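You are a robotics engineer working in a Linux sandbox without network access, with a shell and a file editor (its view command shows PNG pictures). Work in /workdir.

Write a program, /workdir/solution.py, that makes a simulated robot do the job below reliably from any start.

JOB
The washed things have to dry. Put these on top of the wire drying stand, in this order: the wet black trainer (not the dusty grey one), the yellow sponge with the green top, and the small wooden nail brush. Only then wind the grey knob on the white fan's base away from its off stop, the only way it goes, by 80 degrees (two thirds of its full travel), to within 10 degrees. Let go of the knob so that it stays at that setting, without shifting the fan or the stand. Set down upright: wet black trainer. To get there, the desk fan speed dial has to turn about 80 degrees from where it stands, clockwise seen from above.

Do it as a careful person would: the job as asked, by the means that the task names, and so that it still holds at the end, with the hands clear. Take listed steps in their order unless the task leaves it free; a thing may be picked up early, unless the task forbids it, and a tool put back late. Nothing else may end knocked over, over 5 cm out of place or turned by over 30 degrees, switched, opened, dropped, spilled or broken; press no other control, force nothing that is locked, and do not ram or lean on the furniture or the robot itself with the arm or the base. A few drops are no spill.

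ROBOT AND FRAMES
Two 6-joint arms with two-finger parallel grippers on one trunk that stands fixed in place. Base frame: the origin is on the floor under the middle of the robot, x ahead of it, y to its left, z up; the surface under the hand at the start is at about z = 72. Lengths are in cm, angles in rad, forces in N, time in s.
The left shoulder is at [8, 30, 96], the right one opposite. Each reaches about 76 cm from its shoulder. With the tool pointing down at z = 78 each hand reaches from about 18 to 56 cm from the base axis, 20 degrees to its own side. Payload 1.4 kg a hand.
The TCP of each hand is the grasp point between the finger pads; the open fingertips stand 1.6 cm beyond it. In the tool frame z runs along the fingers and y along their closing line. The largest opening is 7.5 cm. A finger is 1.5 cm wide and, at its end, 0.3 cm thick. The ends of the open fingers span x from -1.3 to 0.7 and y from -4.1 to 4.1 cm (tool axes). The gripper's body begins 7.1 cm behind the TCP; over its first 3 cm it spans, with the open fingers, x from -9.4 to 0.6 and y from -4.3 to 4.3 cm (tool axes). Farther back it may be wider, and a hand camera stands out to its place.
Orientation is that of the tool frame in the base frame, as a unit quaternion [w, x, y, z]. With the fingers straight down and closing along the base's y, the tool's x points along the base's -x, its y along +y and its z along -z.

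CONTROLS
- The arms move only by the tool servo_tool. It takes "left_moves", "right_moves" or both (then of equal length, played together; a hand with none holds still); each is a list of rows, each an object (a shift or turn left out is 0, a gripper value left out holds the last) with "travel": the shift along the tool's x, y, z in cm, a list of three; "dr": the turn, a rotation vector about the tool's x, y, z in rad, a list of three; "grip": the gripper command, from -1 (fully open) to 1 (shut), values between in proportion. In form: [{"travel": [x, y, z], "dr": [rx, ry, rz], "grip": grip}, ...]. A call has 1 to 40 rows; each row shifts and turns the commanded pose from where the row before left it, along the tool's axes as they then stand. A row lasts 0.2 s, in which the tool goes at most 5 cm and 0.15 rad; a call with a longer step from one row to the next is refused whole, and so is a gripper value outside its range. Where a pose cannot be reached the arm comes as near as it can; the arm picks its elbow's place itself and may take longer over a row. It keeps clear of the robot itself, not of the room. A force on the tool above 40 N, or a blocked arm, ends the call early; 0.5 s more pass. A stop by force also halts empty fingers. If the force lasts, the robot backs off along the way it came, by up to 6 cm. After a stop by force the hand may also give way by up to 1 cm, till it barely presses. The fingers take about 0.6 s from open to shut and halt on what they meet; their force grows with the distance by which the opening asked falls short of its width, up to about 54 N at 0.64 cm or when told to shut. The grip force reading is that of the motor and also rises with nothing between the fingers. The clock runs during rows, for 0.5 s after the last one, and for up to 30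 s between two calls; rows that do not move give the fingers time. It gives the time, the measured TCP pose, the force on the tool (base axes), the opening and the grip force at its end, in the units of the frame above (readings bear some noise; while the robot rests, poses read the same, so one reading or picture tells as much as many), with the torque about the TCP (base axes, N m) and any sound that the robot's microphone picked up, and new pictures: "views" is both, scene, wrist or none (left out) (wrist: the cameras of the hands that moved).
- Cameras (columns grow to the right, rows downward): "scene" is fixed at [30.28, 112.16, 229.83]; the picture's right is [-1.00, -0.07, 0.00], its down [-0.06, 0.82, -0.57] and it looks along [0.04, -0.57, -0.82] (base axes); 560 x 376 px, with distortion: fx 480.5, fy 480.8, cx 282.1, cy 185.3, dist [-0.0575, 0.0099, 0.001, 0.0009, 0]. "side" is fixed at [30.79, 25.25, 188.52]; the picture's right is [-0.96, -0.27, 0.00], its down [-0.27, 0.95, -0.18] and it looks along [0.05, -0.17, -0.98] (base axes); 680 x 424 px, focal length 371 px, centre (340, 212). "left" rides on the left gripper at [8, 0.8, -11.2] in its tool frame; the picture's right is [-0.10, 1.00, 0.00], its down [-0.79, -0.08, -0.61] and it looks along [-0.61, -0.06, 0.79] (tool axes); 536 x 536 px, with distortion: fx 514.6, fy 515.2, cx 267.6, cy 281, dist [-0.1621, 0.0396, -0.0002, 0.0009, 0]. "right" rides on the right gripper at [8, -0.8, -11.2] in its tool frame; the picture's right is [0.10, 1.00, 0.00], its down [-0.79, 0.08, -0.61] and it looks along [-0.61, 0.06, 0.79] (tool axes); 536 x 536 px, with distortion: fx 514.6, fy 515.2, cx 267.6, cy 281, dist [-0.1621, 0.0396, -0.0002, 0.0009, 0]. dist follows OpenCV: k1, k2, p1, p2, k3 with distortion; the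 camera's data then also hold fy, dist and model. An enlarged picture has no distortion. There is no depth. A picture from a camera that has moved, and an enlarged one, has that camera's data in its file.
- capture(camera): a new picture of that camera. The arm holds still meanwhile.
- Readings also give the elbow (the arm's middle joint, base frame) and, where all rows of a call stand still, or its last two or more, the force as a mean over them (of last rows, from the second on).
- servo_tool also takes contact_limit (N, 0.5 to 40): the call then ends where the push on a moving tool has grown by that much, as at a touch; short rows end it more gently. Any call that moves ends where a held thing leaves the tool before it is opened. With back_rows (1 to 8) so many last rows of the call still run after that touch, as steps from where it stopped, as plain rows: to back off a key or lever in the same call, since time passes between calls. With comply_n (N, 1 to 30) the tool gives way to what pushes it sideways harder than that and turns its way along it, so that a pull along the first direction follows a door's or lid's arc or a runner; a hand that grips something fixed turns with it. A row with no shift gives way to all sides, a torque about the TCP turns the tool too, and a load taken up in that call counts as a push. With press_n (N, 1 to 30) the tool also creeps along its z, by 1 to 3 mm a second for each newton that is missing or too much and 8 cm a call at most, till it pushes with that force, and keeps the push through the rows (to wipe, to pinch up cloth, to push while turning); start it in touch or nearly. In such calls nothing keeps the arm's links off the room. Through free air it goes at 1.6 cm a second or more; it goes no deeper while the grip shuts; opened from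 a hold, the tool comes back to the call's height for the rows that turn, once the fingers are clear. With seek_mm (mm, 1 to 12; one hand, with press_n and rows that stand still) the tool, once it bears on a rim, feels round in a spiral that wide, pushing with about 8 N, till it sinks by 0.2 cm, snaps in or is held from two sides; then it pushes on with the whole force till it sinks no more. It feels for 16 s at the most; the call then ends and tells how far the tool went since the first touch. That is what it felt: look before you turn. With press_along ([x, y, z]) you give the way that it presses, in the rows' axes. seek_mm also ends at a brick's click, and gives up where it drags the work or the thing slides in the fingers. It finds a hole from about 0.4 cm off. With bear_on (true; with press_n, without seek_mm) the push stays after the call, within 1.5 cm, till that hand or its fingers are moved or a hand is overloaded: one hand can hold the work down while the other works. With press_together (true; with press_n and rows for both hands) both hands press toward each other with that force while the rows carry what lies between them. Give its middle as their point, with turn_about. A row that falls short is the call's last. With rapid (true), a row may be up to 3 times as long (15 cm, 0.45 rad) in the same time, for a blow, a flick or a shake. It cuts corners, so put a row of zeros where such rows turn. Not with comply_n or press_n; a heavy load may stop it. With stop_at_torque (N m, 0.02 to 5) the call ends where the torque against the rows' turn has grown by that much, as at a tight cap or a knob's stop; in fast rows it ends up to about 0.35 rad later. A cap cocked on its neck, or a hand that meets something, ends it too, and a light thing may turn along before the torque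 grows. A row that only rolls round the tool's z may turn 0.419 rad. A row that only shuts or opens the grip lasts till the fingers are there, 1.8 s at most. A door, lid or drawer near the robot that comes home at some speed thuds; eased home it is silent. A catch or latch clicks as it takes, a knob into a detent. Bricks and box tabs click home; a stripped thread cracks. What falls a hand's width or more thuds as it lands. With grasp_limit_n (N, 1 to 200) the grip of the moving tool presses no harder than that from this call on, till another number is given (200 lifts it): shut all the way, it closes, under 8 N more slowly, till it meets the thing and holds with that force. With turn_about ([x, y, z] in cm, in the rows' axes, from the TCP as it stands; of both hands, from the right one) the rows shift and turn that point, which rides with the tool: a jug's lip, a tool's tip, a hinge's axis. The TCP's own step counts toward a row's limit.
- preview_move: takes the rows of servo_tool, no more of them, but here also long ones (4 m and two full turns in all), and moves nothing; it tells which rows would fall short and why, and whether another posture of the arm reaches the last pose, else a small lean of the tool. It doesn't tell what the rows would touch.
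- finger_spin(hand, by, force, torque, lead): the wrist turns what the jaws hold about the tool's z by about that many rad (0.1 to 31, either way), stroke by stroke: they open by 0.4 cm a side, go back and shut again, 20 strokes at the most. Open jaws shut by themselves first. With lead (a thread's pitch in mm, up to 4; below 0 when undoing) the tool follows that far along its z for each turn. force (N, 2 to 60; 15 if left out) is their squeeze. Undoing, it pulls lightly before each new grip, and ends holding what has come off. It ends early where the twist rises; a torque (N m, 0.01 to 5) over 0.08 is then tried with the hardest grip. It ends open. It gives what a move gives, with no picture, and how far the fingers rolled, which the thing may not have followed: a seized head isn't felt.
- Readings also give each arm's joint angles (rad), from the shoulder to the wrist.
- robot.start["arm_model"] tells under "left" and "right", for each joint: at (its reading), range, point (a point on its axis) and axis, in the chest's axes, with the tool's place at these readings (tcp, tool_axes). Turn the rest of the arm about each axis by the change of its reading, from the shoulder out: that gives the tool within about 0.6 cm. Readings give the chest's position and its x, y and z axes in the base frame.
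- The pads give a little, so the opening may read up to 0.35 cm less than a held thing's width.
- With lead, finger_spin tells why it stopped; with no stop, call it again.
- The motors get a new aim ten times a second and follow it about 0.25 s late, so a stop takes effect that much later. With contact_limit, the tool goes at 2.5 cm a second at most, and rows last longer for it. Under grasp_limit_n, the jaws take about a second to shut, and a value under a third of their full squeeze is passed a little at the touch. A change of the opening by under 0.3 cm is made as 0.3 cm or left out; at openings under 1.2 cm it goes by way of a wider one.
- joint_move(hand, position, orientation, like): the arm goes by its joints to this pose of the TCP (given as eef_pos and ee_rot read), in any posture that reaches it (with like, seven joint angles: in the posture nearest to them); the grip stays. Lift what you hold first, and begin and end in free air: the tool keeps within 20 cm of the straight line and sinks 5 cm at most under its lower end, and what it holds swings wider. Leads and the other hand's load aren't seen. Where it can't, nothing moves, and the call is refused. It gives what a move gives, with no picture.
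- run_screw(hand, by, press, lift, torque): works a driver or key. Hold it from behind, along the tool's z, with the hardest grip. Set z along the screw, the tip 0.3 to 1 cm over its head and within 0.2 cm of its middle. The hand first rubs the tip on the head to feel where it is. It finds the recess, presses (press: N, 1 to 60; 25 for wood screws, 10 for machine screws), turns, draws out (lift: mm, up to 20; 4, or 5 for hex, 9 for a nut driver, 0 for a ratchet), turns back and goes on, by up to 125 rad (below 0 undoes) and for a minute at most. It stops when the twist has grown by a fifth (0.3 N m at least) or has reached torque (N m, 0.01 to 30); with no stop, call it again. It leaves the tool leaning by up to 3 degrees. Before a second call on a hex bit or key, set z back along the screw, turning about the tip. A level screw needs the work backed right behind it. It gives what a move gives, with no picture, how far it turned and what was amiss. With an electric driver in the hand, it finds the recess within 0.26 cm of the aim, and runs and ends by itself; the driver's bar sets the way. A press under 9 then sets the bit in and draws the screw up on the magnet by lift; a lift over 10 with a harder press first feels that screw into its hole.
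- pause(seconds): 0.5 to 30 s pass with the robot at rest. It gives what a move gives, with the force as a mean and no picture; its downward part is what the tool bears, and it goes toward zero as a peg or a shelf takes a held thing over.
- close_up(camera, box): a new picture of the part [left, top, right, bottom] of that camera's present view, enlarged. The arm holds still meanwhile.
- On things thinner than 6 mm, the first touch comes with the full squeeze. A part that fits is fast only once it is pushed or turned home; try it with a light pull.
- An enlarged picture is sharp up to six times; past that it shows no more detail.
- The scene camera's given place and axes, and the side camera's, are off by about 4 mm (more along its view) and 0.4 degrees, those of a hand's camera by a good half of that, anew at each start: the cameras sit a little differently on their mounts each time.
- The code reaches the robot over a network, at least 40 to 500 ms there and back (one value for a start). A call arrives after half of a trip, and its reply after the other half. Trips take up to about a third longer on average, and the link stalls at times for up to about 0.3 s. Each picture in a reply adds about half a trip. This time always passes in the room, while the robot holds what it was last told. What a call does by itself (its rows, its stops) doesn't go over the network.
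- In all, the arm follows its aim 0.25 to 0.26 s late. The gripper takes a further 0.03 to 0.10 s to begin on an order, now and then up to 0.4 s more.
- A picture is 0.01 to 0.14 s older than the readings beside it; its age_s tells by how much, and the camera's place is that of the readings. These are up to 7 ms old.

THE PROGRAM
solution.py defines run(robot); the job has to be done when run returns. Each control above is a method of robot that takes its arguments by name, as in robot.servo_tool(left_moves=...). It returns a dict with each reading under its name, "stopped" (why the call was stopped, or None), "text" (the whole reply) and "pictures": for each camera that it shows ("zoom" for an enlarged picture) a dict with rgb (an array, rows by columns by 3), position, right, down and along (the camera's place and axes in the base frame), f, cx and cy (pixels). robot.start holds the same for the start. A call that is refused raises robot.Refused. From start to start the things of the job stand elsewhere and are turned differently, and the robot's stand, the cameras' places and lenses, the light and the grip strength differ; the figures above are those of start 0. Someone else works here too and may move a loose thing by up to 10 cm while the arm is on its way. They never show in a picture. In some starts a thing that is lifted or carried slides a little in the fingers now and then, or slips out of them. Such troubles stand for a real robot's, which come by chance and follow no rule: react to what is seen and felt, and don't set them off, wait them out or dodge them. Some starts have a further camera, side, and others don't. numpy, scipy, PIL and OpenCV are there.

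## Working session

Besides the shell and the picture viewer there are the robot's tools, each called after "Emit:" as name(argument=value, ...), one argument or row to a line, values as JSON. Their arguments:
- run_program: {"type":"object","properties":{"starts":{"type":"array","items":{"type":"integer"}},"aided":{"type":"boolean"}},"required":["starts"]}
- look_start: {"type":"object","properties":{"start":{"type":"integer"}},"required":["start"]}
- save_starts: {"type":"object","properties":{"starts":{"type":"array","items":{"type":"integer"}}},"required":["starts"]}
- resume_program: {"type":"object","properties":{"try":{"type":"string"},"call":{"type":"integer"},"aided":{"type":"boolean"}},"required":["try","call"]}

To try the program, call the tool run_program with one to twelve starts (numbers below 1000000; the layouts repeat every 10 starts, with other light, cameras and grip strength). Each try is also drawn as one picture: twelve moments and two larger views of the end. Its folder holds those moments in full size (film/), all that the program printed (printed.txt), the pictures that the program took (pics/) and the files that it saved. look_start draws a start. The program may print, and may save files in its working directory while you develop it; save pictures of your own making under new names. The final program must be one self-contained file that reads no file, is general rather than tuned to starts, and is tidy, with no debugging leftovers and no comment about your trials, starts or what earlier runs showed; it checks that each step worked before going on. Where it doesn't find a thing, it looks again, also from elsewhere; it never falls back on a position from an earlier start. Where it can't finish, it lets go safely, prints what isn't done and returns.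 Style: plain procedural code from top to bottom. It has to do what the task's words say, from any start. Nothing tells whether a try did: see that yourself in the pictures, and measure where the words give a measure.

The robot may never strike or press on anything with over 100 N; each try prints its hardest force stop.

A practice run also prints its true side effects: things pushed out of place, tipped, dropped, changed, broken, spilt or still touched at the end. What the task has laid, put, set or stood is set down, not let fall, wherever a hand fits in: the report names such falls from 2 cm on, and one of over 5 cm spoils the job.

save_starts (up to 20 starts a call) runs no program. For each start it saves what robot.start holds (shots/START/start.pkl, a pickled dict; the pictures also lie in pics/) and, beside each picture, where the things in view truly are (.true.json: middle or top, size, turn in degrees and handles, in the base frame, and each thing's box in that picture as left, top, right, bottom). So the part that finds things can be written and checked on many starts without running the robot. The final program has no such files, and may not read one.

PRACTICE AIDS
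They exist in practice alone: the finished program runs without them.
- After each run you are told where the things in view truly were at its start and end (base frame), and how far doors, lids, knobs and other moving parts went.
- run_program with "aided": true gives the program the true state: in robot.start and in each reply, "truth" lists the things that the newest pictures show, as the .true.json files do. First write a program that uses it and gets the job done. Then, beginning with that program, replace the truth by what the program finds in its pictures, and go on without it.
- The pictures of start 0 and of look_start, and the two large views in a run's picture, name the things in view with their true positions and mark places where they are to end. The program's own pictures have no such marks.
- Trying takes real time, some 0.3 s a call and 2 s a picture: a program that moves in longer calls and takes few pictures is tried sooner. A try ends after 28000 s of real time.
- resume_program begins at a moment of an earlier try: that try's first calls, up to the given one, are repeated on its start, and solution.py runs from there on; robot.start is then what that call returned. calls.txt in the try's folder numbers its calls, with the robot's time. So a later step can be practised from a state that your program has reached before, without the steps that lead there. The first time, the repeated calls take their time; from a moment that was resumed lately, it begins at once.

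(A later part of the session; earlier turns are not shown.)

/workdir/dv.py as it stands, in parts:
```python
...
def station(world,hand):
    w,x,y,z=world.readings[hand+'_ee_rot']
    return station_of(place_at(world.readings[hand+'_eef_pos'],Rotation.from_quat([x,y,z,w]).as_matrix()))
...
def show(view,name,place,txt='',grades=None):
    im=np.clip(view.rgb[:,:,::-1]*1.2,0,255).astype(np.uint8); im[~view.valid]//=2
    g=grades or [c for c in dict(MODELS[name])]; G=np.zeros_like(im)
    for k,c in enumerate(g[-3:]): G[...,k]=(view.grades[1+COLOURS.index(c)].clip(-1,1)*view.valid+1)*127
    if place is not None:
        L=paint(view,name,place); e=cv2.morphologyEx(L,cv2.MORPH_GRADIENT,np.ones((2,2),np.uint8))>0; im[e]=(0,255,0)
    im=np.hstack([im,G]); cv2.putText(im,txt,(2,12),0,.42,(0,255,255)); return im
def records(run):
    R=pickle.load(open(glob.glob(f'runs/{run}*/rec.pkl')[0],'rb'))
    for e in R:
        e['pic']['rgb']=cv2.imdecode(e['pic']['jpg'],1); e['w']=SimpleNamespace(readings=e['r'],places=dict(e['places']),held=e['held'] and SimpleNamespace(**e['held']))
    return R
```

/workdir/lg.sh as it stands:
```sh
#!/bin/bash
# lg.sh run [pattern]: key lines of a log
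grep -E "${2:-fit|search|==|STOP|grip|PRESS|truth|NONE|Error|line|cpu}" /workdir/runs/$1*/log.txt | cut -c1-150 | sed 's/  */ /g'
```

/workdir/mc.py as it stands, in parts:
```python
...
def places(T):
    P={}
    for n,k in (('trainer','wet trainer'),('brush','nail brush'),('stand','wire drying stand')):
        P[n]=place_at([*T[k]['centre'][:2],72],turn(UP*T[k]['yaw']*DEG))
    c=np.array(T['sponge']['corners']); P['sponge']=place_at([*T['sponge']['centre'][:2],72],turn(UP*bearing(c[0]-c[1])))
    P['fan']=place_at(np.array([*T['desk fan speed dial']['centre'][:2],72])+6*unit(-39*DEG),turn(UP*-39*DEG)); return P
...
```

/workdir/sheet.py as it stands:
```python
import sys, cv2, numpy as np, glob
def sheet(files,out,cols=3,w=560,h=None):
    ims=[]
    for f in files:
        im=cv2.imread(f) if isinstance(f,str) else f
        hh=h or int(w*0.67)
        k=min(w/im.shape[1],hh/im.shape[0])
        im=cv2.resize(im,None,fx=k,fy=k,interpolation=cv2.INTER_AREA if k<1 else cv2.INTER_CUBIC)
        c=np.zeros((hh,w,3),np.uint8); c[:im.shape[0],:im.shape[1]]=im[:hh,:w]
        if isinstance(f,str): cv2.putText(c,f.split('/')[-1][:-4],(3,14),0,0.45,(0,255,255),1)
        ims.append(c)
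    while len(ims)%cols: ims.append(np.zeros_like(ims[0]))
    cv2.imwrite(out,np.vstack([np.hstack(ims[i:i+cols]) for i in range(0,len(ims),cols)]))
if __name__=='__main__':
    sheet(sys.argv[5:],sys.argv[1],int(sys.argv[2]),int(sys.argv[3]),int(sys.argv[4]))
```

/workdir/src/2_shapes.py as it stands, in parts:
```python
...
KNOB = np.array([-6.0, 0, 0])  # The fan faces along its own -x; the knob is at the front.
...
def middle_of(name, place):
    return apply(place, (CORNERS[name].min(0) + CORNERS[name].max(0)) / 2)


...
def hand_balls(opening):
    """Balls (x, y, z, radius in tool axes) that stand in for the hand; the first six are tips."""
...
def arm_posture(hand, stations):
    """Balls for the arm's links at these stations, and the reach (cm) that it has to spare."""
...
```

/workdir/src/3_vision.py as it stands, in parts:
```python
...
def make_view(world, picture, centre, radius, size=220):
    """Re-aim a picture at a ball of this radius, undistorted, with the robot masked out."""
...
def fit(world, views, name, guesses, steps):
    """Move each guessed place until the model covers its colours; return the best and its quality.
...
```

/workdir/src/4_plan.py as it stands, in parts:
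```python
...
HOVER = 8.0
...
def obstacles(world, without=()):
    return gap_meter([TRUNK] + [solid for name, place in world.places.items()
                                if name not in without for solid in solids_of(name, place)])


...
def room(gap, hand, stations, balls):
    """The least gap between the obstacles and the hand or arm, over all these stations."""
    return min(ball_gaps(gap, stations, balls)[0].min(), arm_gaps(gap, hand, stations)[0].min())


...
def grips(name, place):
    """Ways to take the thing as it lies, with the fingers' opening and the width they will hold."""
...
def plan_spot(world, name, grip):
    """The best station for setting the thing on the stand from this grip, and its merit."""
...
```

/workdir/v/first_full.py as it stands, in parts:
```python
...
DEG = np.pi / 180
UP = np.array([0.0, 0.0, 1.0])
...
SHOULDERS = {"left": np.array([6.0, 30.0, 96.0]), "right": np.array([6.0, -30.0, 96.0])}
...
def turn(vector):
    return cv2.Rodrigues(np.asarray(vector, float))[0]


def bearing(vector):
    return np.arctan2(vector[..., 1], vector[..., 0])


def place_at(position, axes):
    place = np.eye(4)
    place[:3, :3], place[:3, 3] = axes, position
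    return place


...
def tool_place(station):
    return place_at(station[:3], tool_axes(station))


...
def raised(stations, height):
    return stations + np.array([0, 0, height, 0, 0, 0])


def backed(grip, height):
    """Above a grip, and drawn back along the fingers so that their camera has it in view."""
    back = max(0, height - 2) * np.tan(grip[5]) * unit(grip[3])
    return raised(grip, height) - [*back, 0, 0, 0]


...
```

```bash
cd /workdir && P='fit (collar|brush|sponge)|==|STOP|PRESS|NONE|grip 1'; for s in 1 2; do echo "--- $s"; ./lg.sh 012_start$s "$P|search brush" | cut -c1-110; done; echo --- 3; ./lg.sh 012_start3 "$P|truth sp|search sp" | cut -c1-110| head -42; echo --- 5; sed 's/  */ /g' runs/012_start5/log.txt | cut -c1-110 | sed -n '20,50p'
```

```text
--- 1
 search brush #1 q 0.89 (array([38.5, 10.7, 72. ]), array([0., 0., 1.])) err [0.2 0.1 0. 0.3] tilt 0
== grip trainer ('left', '28.4 37.3 77.8 -67.0 -8.0 28.0', 4.8)
 fit collar #2 q 0.48 up [0. 0.] moved 3.6 err [ 0.9 -6.9 1.6 -5. ] tilt 0
 fit collar #3 q 0.51 up [0. 0.] moved 3.1 err [ 3.8 -5.7 1.4 -5. ] tilt 0
== grip trainer ('left', '34.6 47.9 77.8 -62.1 8.0 22.0', 5.0)
 fit collar #6 q 0.53 up [0. 0.] moved 0.7 err [ 0.2 0.2 -0.7 -0.1] tilt 0
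 fit collar #7 q 0.45 up [0. 0.] moved 0.4 err [-0. 0. -0.3 -0.1] tilt 0
 48.7 l n1 grip 1.00 34.4 47.4 77.4 -61.8 7.7 22.2 w 0.86 F [-1 -1 1] 
 49.5 l n1 grip 1.00 34.4 47.4 77.4 -61.7 7.7 22.4 w 0.86 F [-1 1 1] 
== spot trainer 52.9 15.8 90.6 -26.6 8.0 22.0 2.7
 63.7 l n18 PRESS 53.4 15.6 92.0 -26.3 8.0 23.0 w 0.86 F [-3 1 0] 
== grip sponge ('right', '34.4 -17.0 74.3 9.0 0.0 20.0', 4.8)
 fit sponge #12 q 0.90 up [0. 0.] moved 0.4 err [0.2 0. 0.4 0.8] tilt None
 fit sponge #13 q 0.87 up [0. 0.] moved 0.1 err [ 0.2 -0.1 0.4 1.1] tilt None
 fit sponge #14 q 0.85 up [0. 0.] moved 0.5 err [ 0.3 0. -0. 1.7] tilt None
 87.4 r n1 grip 1.00 34.5 -17.1 74.6 9.5 0.2 20.2 w 4.67 F [1 1 3] 
== spot sponge 52.1 -5.4 87.1 22.8 0.0 20.0 0.9
 100.2 r n18 PRESS 52.1 -5.3 87.5 23.0 0.4 20.2 w 4.4 F [5 4 4] 
 fit sponge #18 q 0.72 up [-0. -0.] moved 0.6 err [-0.1 0.7 -0. 0.2] tilt None
== grip brush None
--- 2
 search brush #1 q 0.61 (array([35.3, 2.1, 72. ]), array([0., 0., 1.])) err [0.1 0.3 0. 1.3] tilt 0
== grip trainer ('left', '39.9 48.6 77.8 82.8 8.0 40.0', 4.0)
 fit collar #2 q 0.04 up [0. 0.] moved 3.3 err [ 2.8 0.5 -0.7 1.8] tilt 0
== grip trainer ('left', '32.4 49.5 77.8 80.9 8.0 40.0', 4.0)
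 fit collar #6 q 0.70 up [0. 0.] moved 1.6 err [-0.1 0.6 -0.3 -0.1] tilt 0
 fit collar #7 q 0.50 up [0. 0.] moved 0.2 err [-0. 0.6 -0.1 -0.1] tilt 0
 54.0 l n1 grip 1.00 33.9 49.2 77.6 80.4 8.3 39.9 w 0.68 F [-1 0 2] 
 54.9 l n1 grip 1.00 33.9 49.2 77.6 80.3 8.4 39.8 w 0.68 F [-1 -1 2] 
== spot trainer 62.8 9.0 90.6 -54.4 8.0 40.0 -2.9
 73.0 l n18 PRESS 62.9 8.8 91.0 -54.5 8.6 40.9 w 0.68 F [10 -2 1] 
== grip sponge ('right', '45.9 -21.9 74.3 9.0 0.0 28.0', 4.8)
 fit sponge #12 q 0.88 up [0. 0.] moved 0.4 err [-0.2 0.1 -0. -0.9] tilt None
 fit sponge #13 q 0.88 up [0. 0.] moved 0.4 err [ 0.1 -0.1 -0.1 -0.2] tilt None
 fit sponge #14 q 0.75 up [0. 0.] moved 0.4 err [-0. -0.3 0. -1.7] tilt None
 98.2 r n1 grip 1.00 46.5 -22.0 74.2 7.9 -0.1 28.1 w 5.15 F [-4 0 2] 
== spot sponge 53.4 -2.9 87.1 3.1 0.0 28.0 1.6
 111.9 r n18 PRESS 53.8 -2.7 86.9 3.1 0.3 29.1 w 4.85 F [4 2 4] 
 fit sponge #18 q 0.72 up [0. 0.] moved 0.8 err [-0.1 0.2 -0. 1.7] tilt None
== grip brush None
--- 3
 search sponge #1 q 0.81 (array([ 33.8, -22.6, 72. ]), array([0., 0., 1.])) err [ 0.3 0. 0. -0.4] tilt None
== grip trainer ('left', '55.6 27.4 77.8 -0.8 -8.0 40.0', 4.0)
 fit collar #2 q 0.50 up [0. 0.] moved 1.6 err [ 0.3 -0.5 1.5 -0.8] tilt 0
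 fit collar #3 q 0.30 up [0. 0.] moved 0.3 err [ 0.3 -0.5 1.2 -0.8] tilt 0
== grip trainer ('left', '55.6 27.4 77.8 -0.7 -8.0 40.0', 4.0)
 fit collar #6 q 0.46 up [0. 0.] moved 1.5 err [ 0.3 -0.5 1.4 -0.7] tilt 0
 fit collar #7 q 0.30 up [0. 0.] moved 0.2 err [ 0.3 -0.4 1.2 -0.7] tilt 0
== grip trainer ('left', '55.5 27.5 77.8 -0.1 -8.0 40.0', 4.0)
 fit collar #10 q 0.52 up [0. 0.] moved 1.6 err [ 0.2 -0.6 1.5 -0.1] tilt 0
 fit collar #11 q 0.32 up [0. 0.] moved 0.3 err [ 0.2 -0.5 1.2 -0.1] tilt 0
== grip trainer ('left', '58.2 25.4 77.8 -0.4 -8.0 40.0', 4.0)
 fit collar #13 q 0.50 up [0. 0.] moved 1.7 err [ 2.8 -0.5 0.1 -0.4] tilt 0
 fit collar #14 q 0.44 up [0. 0.] moved 0.5 err [ 2.8 0. 0. -0.4] tilt 0
 91.4 l n1 grip 1.00 58.3 27.6 77.3 0.1 -8.6 39.6 w 1.03 F [0 0 2] 
 92.8 l n1 grip 1.00 58.3 27.5 77.3 0.1 -8.8 39.5 w 0.97 F [-3 -2 3] 
== spot trainer 61.5 7.8 90.6 0.9 -8.0 40.0 -0.7
 107.5 l n18 PRESS 61.7 7.9 90.8 1.4 -7.3 39.7 w 0.86 F [10 -4 3] 
== grip sponge ('right', '33.8 -22.6 74.3 -44.0 0.0 42.0', 3.9)
 fit sponge #19 q 0.84 up [0. 0.] moved 0.9 err [-0.3 0.6 0.3 0.2] tilt None
 fit sponge #20 q 0.79 up [0. 0.] moved 0.3 err [-0.2 0.3 0.3 1. ] tilt None
 truth sponge [33.1, -23.2, 74.4] 
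 truth sponge [32.9, -24.0, 75.3] 
 truth sponge [33.0, -24.0, 75.3] 
 fit sponge #21 q 0.00 up [0. 0.] moved 5.6 err [-2.3 0.5 3.1 5.5] tilt None
 truth sponge [32.9, -24.0, 75.3] 
 search sponge #23 q 0.00 False 
 search sponge #24 q 0.08 (array([ 33.3, -35.7, 72. ]), array([0., 0., 1.])) err [ 0.4 -11.7 -1.7 -15.7] tilt 
 search sponge #25 q 0.42 (array([ 33. , -23.7, 72. ]), array([0., 0., 1.])) err [ 0.1 0.3 -1.7 0.4] tilt None
 search sponge #26 q 0.14 (array([ 33.3, -24.2, 72. ]), array([0., 0., 1.])) err [ 0.4 -0.2 -1.7 30.7] tilt No
 search sponge #27 q 0.00 False 
 search sponge #28 q 0.00 False 
 search sponge #29 q 0.00 False 
 search sponge #30 q 0.00 False 
 search sponge #31 q 0.00 False 
 search sponge #32 q 0.00 False 
== grip sponge ('right', '33.0 -23.7 74.3 -42.4 0.0 35.0', 4.4)
 fit sponge #33 q 0.02 up [0. 0.] moved 4.8 err [ 1.6 -3.1 -1.3 -14.7] tilt None
 search sponge #35 q 0.00 False 
 search sponge #36 q 0.11 (array([ 33.2, -35.1, 72. ]), array([0., 0., 1.])) err [ 0.3 -11.1 -1.7 -14. ] tilt 
 search sponge #37 q 0.42 (array([ 33. , -23.6, 72. ]), array([0., 0., 1.])) err [ 0.1 0.4 -1.7 0.1] tilt None
 search sponge #38 q 0.16 (array([ 33.3, -24.1, 72. ]), array([0., 0., 1.])) err [ 0.4 -0.1 -1.7 28.6] tilt No
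 search sponge #39 q 0.00 False 
--- 5
 33.0 l n1 57.0 40.7 80.0 1.1 8.0 34.8 w 4.4 F [-4 0 2] 
 34.0 l n1 57.0 40.7 80.0 1.1 8.1 34.7 w 4.4 F [-1 0 4] 
 truth wet trainer [53.4, 38.3, 77.9] 176.0 5 
 37.0 l n1 grip 1.00 57.0 40.9 80.1 1.1 9.3 34.9 w 0.6 F [-1 -1 4] 
 38.5 l n1 grip 1.00 57.1 40.8 80.1 0.9 9.6 35.0 w 0.57 F [0 0 3] 
 truth wet trainer [51.3, 37.2, 78.7] 180.0 13 
 40.1 l n4 54.9 40.2 80.5 0.8 7.0 29.1 w 0.5 F [-3 -2 -5] 
 truth wet trainer [52.2, 37.1, 81.0] 180.0 12 
 41.7 l n4 55.8 40.2 83.0 1.0 7.1 31.8 w 0.5 F [-5 -2 -6] 
 truth wet trainer [52.9, 37.3, 81.5] 180.0 12 
 42.9 l n2 56.4 40.4 83.6 1.2 7.4 33.6 w 0.5 F [ 0 0 -5] 
== spot trainer 59.1 12.7 90.6 -17.9 8.0 34.0 2.8
 path 57.2 30.1 94.1 -6.2 7.6 33.7 > 57.9 23.2 94.2 -11.0 7.8 33.9 > 59.1 12.7 94.1 -17.9 8.0 34.0
 truth wet trainer [55.0, 11.6, 92.8] 160.0 9 
 47.8 l n18 59.2 13.3 95.3 -17.8 10.2 35.9 w 0.5 F [ 2 -1 -2] 
 truth wet trainer [54.8, 11.0, 91.9] 161.0 10 
 49.0 l n2 59.1 12.8 94.2 -17.8 8.4 33.9 w 0.5 F [-9 3 -6] 
 fit stand #5 q 0.85 up [0. 0.] moved 0.2 err [0.3 0.7 0. 0. ] tilt 0
 truth wet trainer [54.9, 11.0, 91.1] 161.0 10 
 54.5 l n18 PRESS 59.1 12.7 93.3 -17.8 8.4 34.0 w 0.5 F [ 5 -3 4] 
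 truth wet trainer [54.7, 11.0, 92.0] 161.0 10 
 55.9 l n3 59.0 12.8 94.3 -17.8 8.5 33.6 w 0.5 F [-10 4 -7] 
== spot trainer 59.2 12.7 90.6 -17.8 8.0 34.0 2.8
 path 59.0 12.8 94.2 -17.9 8.5 33.6 > 59.2 12.7 94.2 -17.8 8.2 33.8 > 59.2 12.7 94.1 -17.8 8.0 34.0
 truth wet trainer [55.0, 10.7, 92.3] 161.0 11 
 57.6 l n3 59.3 12.6 94.6 -17.8 7.8 34.2 w 0.5 F [ 1 0 -2] 
 fit stand #7 q 0.84 up [0. 0.] moved 0.1 err [0.3 0.7 0. 0.4] tilt 0
 truth wet trainer [55.1, 10.7, 91.1] 161.0 11 
 63.0 l n18 PRESS 59.4 12.5 93.3 -17.8 7.7 34.3 w 0.5 F [ 6 -2 4] 
 truth wet trainer [54.9, 10.7, 92.4] 161.0 11 
 64.4 l n3 59.2 12.7 94.7 -17.8 7.8 34.1 w 0.5 F [-5 1 -5] 
```

```bash
cd /workdir && sed 's/  */ /g' runs/012_start6/log.txt | grep -A28 -m1 'fit foot' | cut -c1-120; ./lg.sh 012_start7 'fit (foot|knob)|truth desk'
```

```text
 fit foot #25 q 0.73 up [2. 0.] moved 2.0 err [-1.1 0.1 -0.4 -2.2] tilt None
 fit knob #27 q 0.94 up [ 2. -0.] moved 0.3 err [-0.9 0.2 -0.5 -0. ] tilt None
 path 47.3 -22.8 88.8 -4.3 -0.2 57.0 > 47.8 -23.8 89.7 -2.0 -1.2 54.9 > 56.8 -24.6 80.3 -41.2 -1.2 43.9
 172.3 r n15 56.6 -24.2 80.4 -40.7 -1.3 43.9 w 7.5 F [-9 -3 2] 
 fit foot #28 q 0.43 up [2. 1.] moved 1.2 err [-0.4 -0.5 -0.8 -0.9] tilt None
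 175.6 r n1 grip -0.44 56.6 -24.3 80.4 -41.0 -1.2 44.0 w 5.29 F [-4 -2 1] 
 177.8 r n7 57.5 -26.2 77.6 -29.8 -0.7 61.6 w 5.29 F [0 1 1] 
 179.7 r n6 59.8 -27.6 76.5 -27.3 -0.9 63.7 w 5.29 F [2 0 0] 
 184.1 r n1 grip 1.00 59.1 -27.1 75.9 -26.1 -2.2 62.5 w 0.0 F [-3 2 1] 
 185.8 r n1 grip -0.44 59.5 -27.5 76.2 -26.5 -1.6 63.3 w 5.43 F [-3 0 2] 
 189.2 r n13 56.7 -24.9 79.8 -41.3 -1.3 44.3 w 5.43 F [ 0 -1 -1] 
 190.3 r n1 grip -1.00 56.8 -24.9 79.8 -41.5 -1.3 44.3 w 7.5 F [-3 0 0] 
 path 48.2 -25.3 86.6 -6.0 -1.2 58.4 > 47.2 -23.2 88.9 -12.7 -1.2 56.7 > 53.2 -21.3 84.4 -41.2 -1.2 18.9
 194.7 r n15 53.3 -21.1 85.0 -41.0 -0.8 19.3 w 7.5 F [-4 -2 1] 
 195.7 r n1 53.3 -21.3 84.5 -41.1 -1.0 18.8 w 7.5 F [-10 -2 -1] 
 fit foot #29 q 0.71 up [2. 1.] moved 0.5 err [-1.1 -0.3 -0.6 -2.3] tilt None
 fit knob #31 q 0.94 up [2. 2.] moved 2.1 err [-0.9 -0.3 -0.6 -3.2] tilt None
 path 44.8 -24.6 85.3 -19.8 -1.5 41.2 > 44.8 -25.9 84.8 -7.9 -2.0 42.6 > 57.0 -24.9 80.2 -41.2 -2.0 43.8
 201.5 r n12 56.9 -25.1 79.9 -41.5 -1.8 43.3 w 7.5 F [-8 -4 2] 
 fit foot #32 q 0.43 up [1. 1.] moved 0.9 err [-0.4 -0.2 -0.8 -1.4] tilt None
 204.1 r n1 grip -0.44 56.9 -25.1 79.9 -41.5 -1.8 43.4 w 5.4 F [-4 -2 2] 
 206.2 r n7 57.7 -26.6 77.7 -29.5 -1.6 61.6 w 5.4 F [2 1 1] 
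 207.2 r n1 57.4 -26.7 77.1 -29.3 -1.8 61.3 w 5.4 F [-2 0 3] 
 209.4 r n7 59.9 -27.6 76.5 -27.4 -1.7 63.5 w 5.4 F [1 1 2] 
 210.3 r n1 59.9 -28.0 76.4 -27.7 -1.8 63.4 w 5.4 F [1 1 1] 
 truth desk fan speed dial [61.4, -28.2, 76.7] -0.0
 214.5 r n1 grip 1.00 59.2 -27.1 75.7 -26.1 -2.8 61.7 w 0.0 F [-3 2 2] 
 216.7 r n1 grip -0.44 59.2 -27.0 75.8 -25.9 -2.6 61.8 w 5.35 F [ 1 1 -1] 
 220.0 r n13 57.3 -26.2 80.2 -42.8 -1.8 44.7 w 5.35 F [-4 -1 0] 
 fit foot #26 q 0.83 up [-3. 2.] moved 4.1 err [0.7 0.4 1.2 0.2] tilt None
 fit knob #28 q 0.94 up [-3. 2.] moved 0.3 err [ 0.4 0.5 1. -0.2] tilt None
 fit foot #29 q 0.48 up [-2. 2.] moved 0.9 err [ 0.1 0. 1.2 -1.3] tilt None
 truth desk fan speed dial [66.3, -28.2, 76.7] 17.1
 truth desk fan speed dial [66.3, -28.2, 76.7] 36.3
 truth desk fan speed dial [66.3, -28.2, 76.7] 36.7
 truth desk fan speed dial [66.3, -28.2, 76.7] 56.0
 truth desk fan speed dial [66.3, -28.2, 76.7] 60.5
 truth desk fan speed dial [66.3, -28.1, 76.7] 59.7
 truth desk fan speed dial [66.3, -28.1, 76.7] 77.8
 fit foot #30 q 0.79 up [-2. 2.] moved 0.7 err [ 0.2 0.1 1.4 -0.5] tilt None
 fit knob #32 q 0.90 up [-2. 0.] moved 0.6 err [-0. 0.4 1.2 6. ] tilt None
 fit foot #33 q 0.50 up [-1. 1.] moved 0.7 err [-0.3 0.3 1.5 -1.4] tilt None
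 truth desk fan speed dial [66.3, -28.1, 76.7] 85.8
 fit foot #34 q 0.81 up [-2. 1.] moved 0.8 err [ 0.3 0.2 1.3 -0.8] tilt None
 fit knob #36 q 0.90 up [-3. 0.] moved 0.6 err [-0. 0.6 1.3 6.6] tilt None
```

```bash
cd /workdir && sed 's/  */ /g' runs/012_start3/log.txt | grep -A16 -m1 'grip sponge' | cut -c1-120;  sed 's/  */ /g' runs/012_start5/log.txt | sed -n '8,20p' | cut -c1-120; cat > t8.py <<'E'
exec(open('dv.py').read())
for run in ('012_start1','012_start2'):
    R=records(run); w=R[-1]['w']; w.held=None
    print({k:(v[:3,3].round(1),round(bearing(v[:3,0])/DEG)) for k,v in w.places.items()})
    gap=obstacles(w,('brush',))
    for hand in SHOULDERS:
        for g in grips('brush',w.places['brush']):
            d=np.array([backed(g.station,h) for h in (0,2,4,HOVER)]+[raised(g.station,4)]); sp=arm_posture(hand,d)[1].min()
            if sp>-1:
                g.hand=hand; g.in_hand=np.linalg.inv(tool_place(g.station))@g.taken
                print(hand,(g.station[3:]/DEG).round(),'spare %.1f'%sp,'room',[round(float(room(gap,hand,x[None],hand_balls(g.opening))),1) for x in d],'spot %.1f'%plan_spot(w,'brush',g)[1])
ims=[]
for run,idx in (('012_start7',(28,32,36)),):
    R=records(run)
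    for i in idx:
        e=R[i]; w=e['w']; w.held=None; fan=w.places['fan']; true=e['T']['desk fan speed dial']['now']; g=fan@place_at(KNOB,turn(-UP*true*DEG)); v=make_view(w,e['pic'],middle_of('knob',g),3.0,260)
        P,q=fit(w,[v],'knob',[g],(.3,.3,.6,0,0,.2)); print(true,-bearing((np.linalg.inv(fan)@P)[:3,0])/DEG); ims.append(show(v,'knob',P)[:,:260])
    for i in (29,30,34):
        e=R[i]; w=e['w']; w.held=None; v=make_view(w,e['pic'],middle_of('foot',w.places['fan']),14,260); P,q=fit(w,[v],'foot',[w.places['fan']],(1, 1, 1.5, 0.04, 0.04, 0.1)); ims.append(show(v,'foot',P)[:,:260])
R=records('012_start3')
for i in (19,20,21):
    e=R[i]; w=e['w']; w.held=None; v=make_view(w,e['pic'],middle_of('sponge',w.places['sponge']),10,260); ims.append(show(v,'sponge',w.places['sponge'])[:,:260])
R=records('012_start5')
for i in (2,3):
    e=R[i]; w=e['w']; w.held=None; v=make_view(w,e['pic'],middle_of('collar',w.places['trainer']),10,260); ims.append(show(v,'collar',w.places['trainer'])[:,:260])
sheet(ims,'v/a.png',6,260,260)
E
python3 t8.py
```

```text
== grip sponge ('right', '33.8 -22.6 74.3 -44.0 0.0 42.0', 3.9)
 118.9 r n1 grip -1.00 21.0 -33.1 99.9 -10.1 -0.2 15.2 w 7.5 F [0 0 1] 
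 path 26.5 -28.0 94.5 -23.5 -0.2 23.4 > 31.9 -21.2 86.0 -45.8 0.0 36.6 > 29.9 -18.8 82.3 -44.0 0.0 42.0
 122.3 r n11 29.8 -18.6 82.5 -44.0 0.1 41.2 w 7.5 F [1 1 1] 
 fit sponge #19 q 0.84 up [0. 0.] moved 0.9 err [-0.3 0.6 0.3 0.2] tilt None
 125.5 r n5 32.0 -20.6 78.7 -43.2 0.3 42.5 w 7.5 F [0 1 2] 
 fit sponge #20 q 0.79 up [0. 0.] moved 0.3 err [-0.2 0.3 0.3 1. ] tilt None
 126.8 r n1 31.8 -21.3 78.4 -42.8 -0.6 42.3 w 7.5 F [0 2 0] 
 127.7 r n1 31.8 -21.3 78.4 -42.8 -0.6 41.8 w 7.5 F [ 2 4 -2] 
 128.7 r n1 32.0 -20.9 78.6 -42.5 0.2 41.9 w 7.5 F [ 0 -2 -2] 
 129.7 r n1 grip -1.00 32.0 -20.9 78.7 -42.5 0.2 41.9 w 7.5 F [ 1 1 -2] 
 truth sponge [33.1, -23.2, 74.4] 
 132.1 r n5 33.2 -22.3 75.2 -42.3 -0.5 42.3 w 7.5 F [-1 1 4] 
 truth sponge [32.9, -24.0, 75.3] 
 133.1 r n1 33.3 -22.2 74.5 -42.6 0.3 41.9 w 7.5 F [-1 1 1] 
 truth sponge [33.0, -24.0, 75.3] 
 fit sponge #21 q 0.00 up [0. 0.] moved 5.6 err [-2.3 0.5 3.1 5.5] tilt None
== grip trainer ('left', '56.7 36.1 77.8 1.1 8.0 34.0', 4.4)
 18.4 l n1 grip -1.00 21.2 33.0 100.0 9.8 -0.2 15.4 w 7.5 F [1 2 0] 
 path 22.4 33.1 99.5 9.4 -0.2 16.1 > 38.5 34.8 92.2 5.3 3.9 25.7 > 52.6 36.1 85.8 1.1 8.0 34.0
 truth wet trainer [53.6, 37.7, 77.5] -180.0 0 
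 22.2 l n13 51.9 36.2 85.7 1.5 7.8 33.3 w 7.5 F [-7 0 1] 
 23.2 l n1 52.7 36.1 85.8 1.0 8.2 34.1 w 7.5 F [-6 0 1] 
 fit collar #2 q 0.43 up [0. 0.] moved 3.6 err [-2.6 -1. 1.6 1.1] tilt 0
 26.5 l n5 55.5 39.0 83.5 1.0 8.3 34.3 w 7.5 F [-5 -1 0] 
 fit collar #3 q 0.39 up [0. 0.] moved 1.2 err [-2.7 0.2 1.9 1.1] tilt 0
 28.2 l n2 55.3 40.6 83.7 1.3 8.0 34.4 w 7.5 F [-4 -1 0] 
 29.4 l n1 grip -0.17 55.4 40.7 83.8 1.3 8.0 34.1 w 4.4 F [-4 -1 1] 
 32.0 l n5 56.9 40.7 80.2 1.1 8.0 34.9 w 4.4 F [-6 -1 3] 
 33.0 l n1 57.0 40.7 80.0 1.1 8.0 34.8 w 4.4 F [-4 0 2] 
{'fan': (array([ 66.1, -32. ,  72. ]), -43), 'stand': (array([58.1,  3.8, 72. ]), 87), 'brush': (array([38.5, 10.7, 72. ]), 118), 'trainer': (array([56.5, 12. , 84.8]), -28), 'sponge': (array([52.1, -5.4, 84.8]), 23)}
left [-62.   0.   0.] spare 9.3 room [-2.4, -2.4, -1.8, -0.1, -1.8] spot -inf
left [-62.   0.  10.] spare 12.9 room [-1.8, -1.8, -0.5, 0.8, -0.5] spot -inf
left [-62.   0.  20.] spare 15.3 room [-1.1, -1.1, 0.6, 1.8, 0.6] spot -inf
left [-62.   0.  28.] spare 12.8 room [-0.4, -0.4, 1.2, 2.7, 1.1] spot -inf
left [-62.   0.  35.] spare 10.7 room [0.2, 0.2, 1.7, 3.3, 1.4] spot -inf
left [-62.   0.  42.] spare 8.7 room [0.8, 0.8, 2.0, 4.1, 1.8] spot -inf
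right [118.   0.  10.] spare 0.7 room [0.3, 0.3, 0.5, 1.7, 0.7] spot -inf
right [118.   0.  20.] spare 2.5 room [-0.7, -0.5, -0.4, 0.8, -0.4] spot -inf
right [118.   0.  28.] spare 3.7 room [-1.0, -1.0, -1.6, 0.0, -1.0] spot 1.0
right [118.   0.  35.] spare 4.6 room [-1.4, -1.4, -2.1, -1.4, -1.4] spot 2.2
right [118.   0.  42.] spare 5.2 room [-1.6, -1.6, -2.6, -1.7, -1.6] spot 2.1
right [-62.   0.   0.] spare 2.0 room [-2.4, -2.4, -1.8, -0.1, -1.8] spot -inf
right [-62.   0.  10.] spare -0.8 room [-1.8, -1.8, -0.5, 0.8, -0.5] spot -inf
{'fan': (array([ 70.3, -32.5,  72. ]), -46), 'stand': (array([60.2,  5. , 72. ]), 82), 'brush': (array([35.3,  2.1, 72. ]), 13), 'trainer': (array([57. , 12.2, 84.8]), 126), 'sponge': (array([53.4, -2.9, 84.8]), 3)}
left [13.  0.  0.] spare 8.8 room [0.1, 0.9, 0.9, 2.2, 0.9] spot -inf
left [13.  0. 10.] spare 11.2 room [2.0, 2.0, 2.3, 3.5, 2.0] spot -inf
left [13.  0. 20.] spare 13.2 room [3.3, 3.3, 4.0, 4.9, 3.3] spot -inf
left [13.  0. 28.] spare 14.3 room [4.5, 4.5, 5.0, 3.0, 4.5] spot -inf
left [13.  0. 35.] spare 12.4 room [5.4, 5.4, 4.1, 1.3, 5.4] spot -inf
left [13.  0. 42.] spare 10.4 room [5.0, 5.0, 3.2, -0.3, 5.0] spot -inf
left [-167.    0.    0.] spare 0.1 room [2.3, 2.3, 3.0, 5.6, 3.0] spot -inf
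right [13.  0.  0.] spare 5.3 room [0.9, 0.9, 0.9, 2.2, 0.9] spot -inf
right [13.  0. 10.] spare 9.5 room [2.0, 2.0, 2.3, 3.5, 2.0] spot -inf
right [13.  0. 20.] spare 13.0 room [3.3, 3.3, 4.0, 4.9, 3.3] spot -inf
right [13.  0. 28.] spare 15.7 room [4.5, 4.5, 5.0, 3.0, 4.5] spot -inf
right [13.  0. 35.] spare 14.7 room [5.4, 5.4, 4.1, 1.3, 5.4] spot -inf
right [13.  0. 42.] spare 12.7 room [5.0, 5.0, 3.2, -0.3, 5.0] spot -inf
0.0 0.8696053877545825
77.8 76.20329043564938
85.8 77.77260821189515
```

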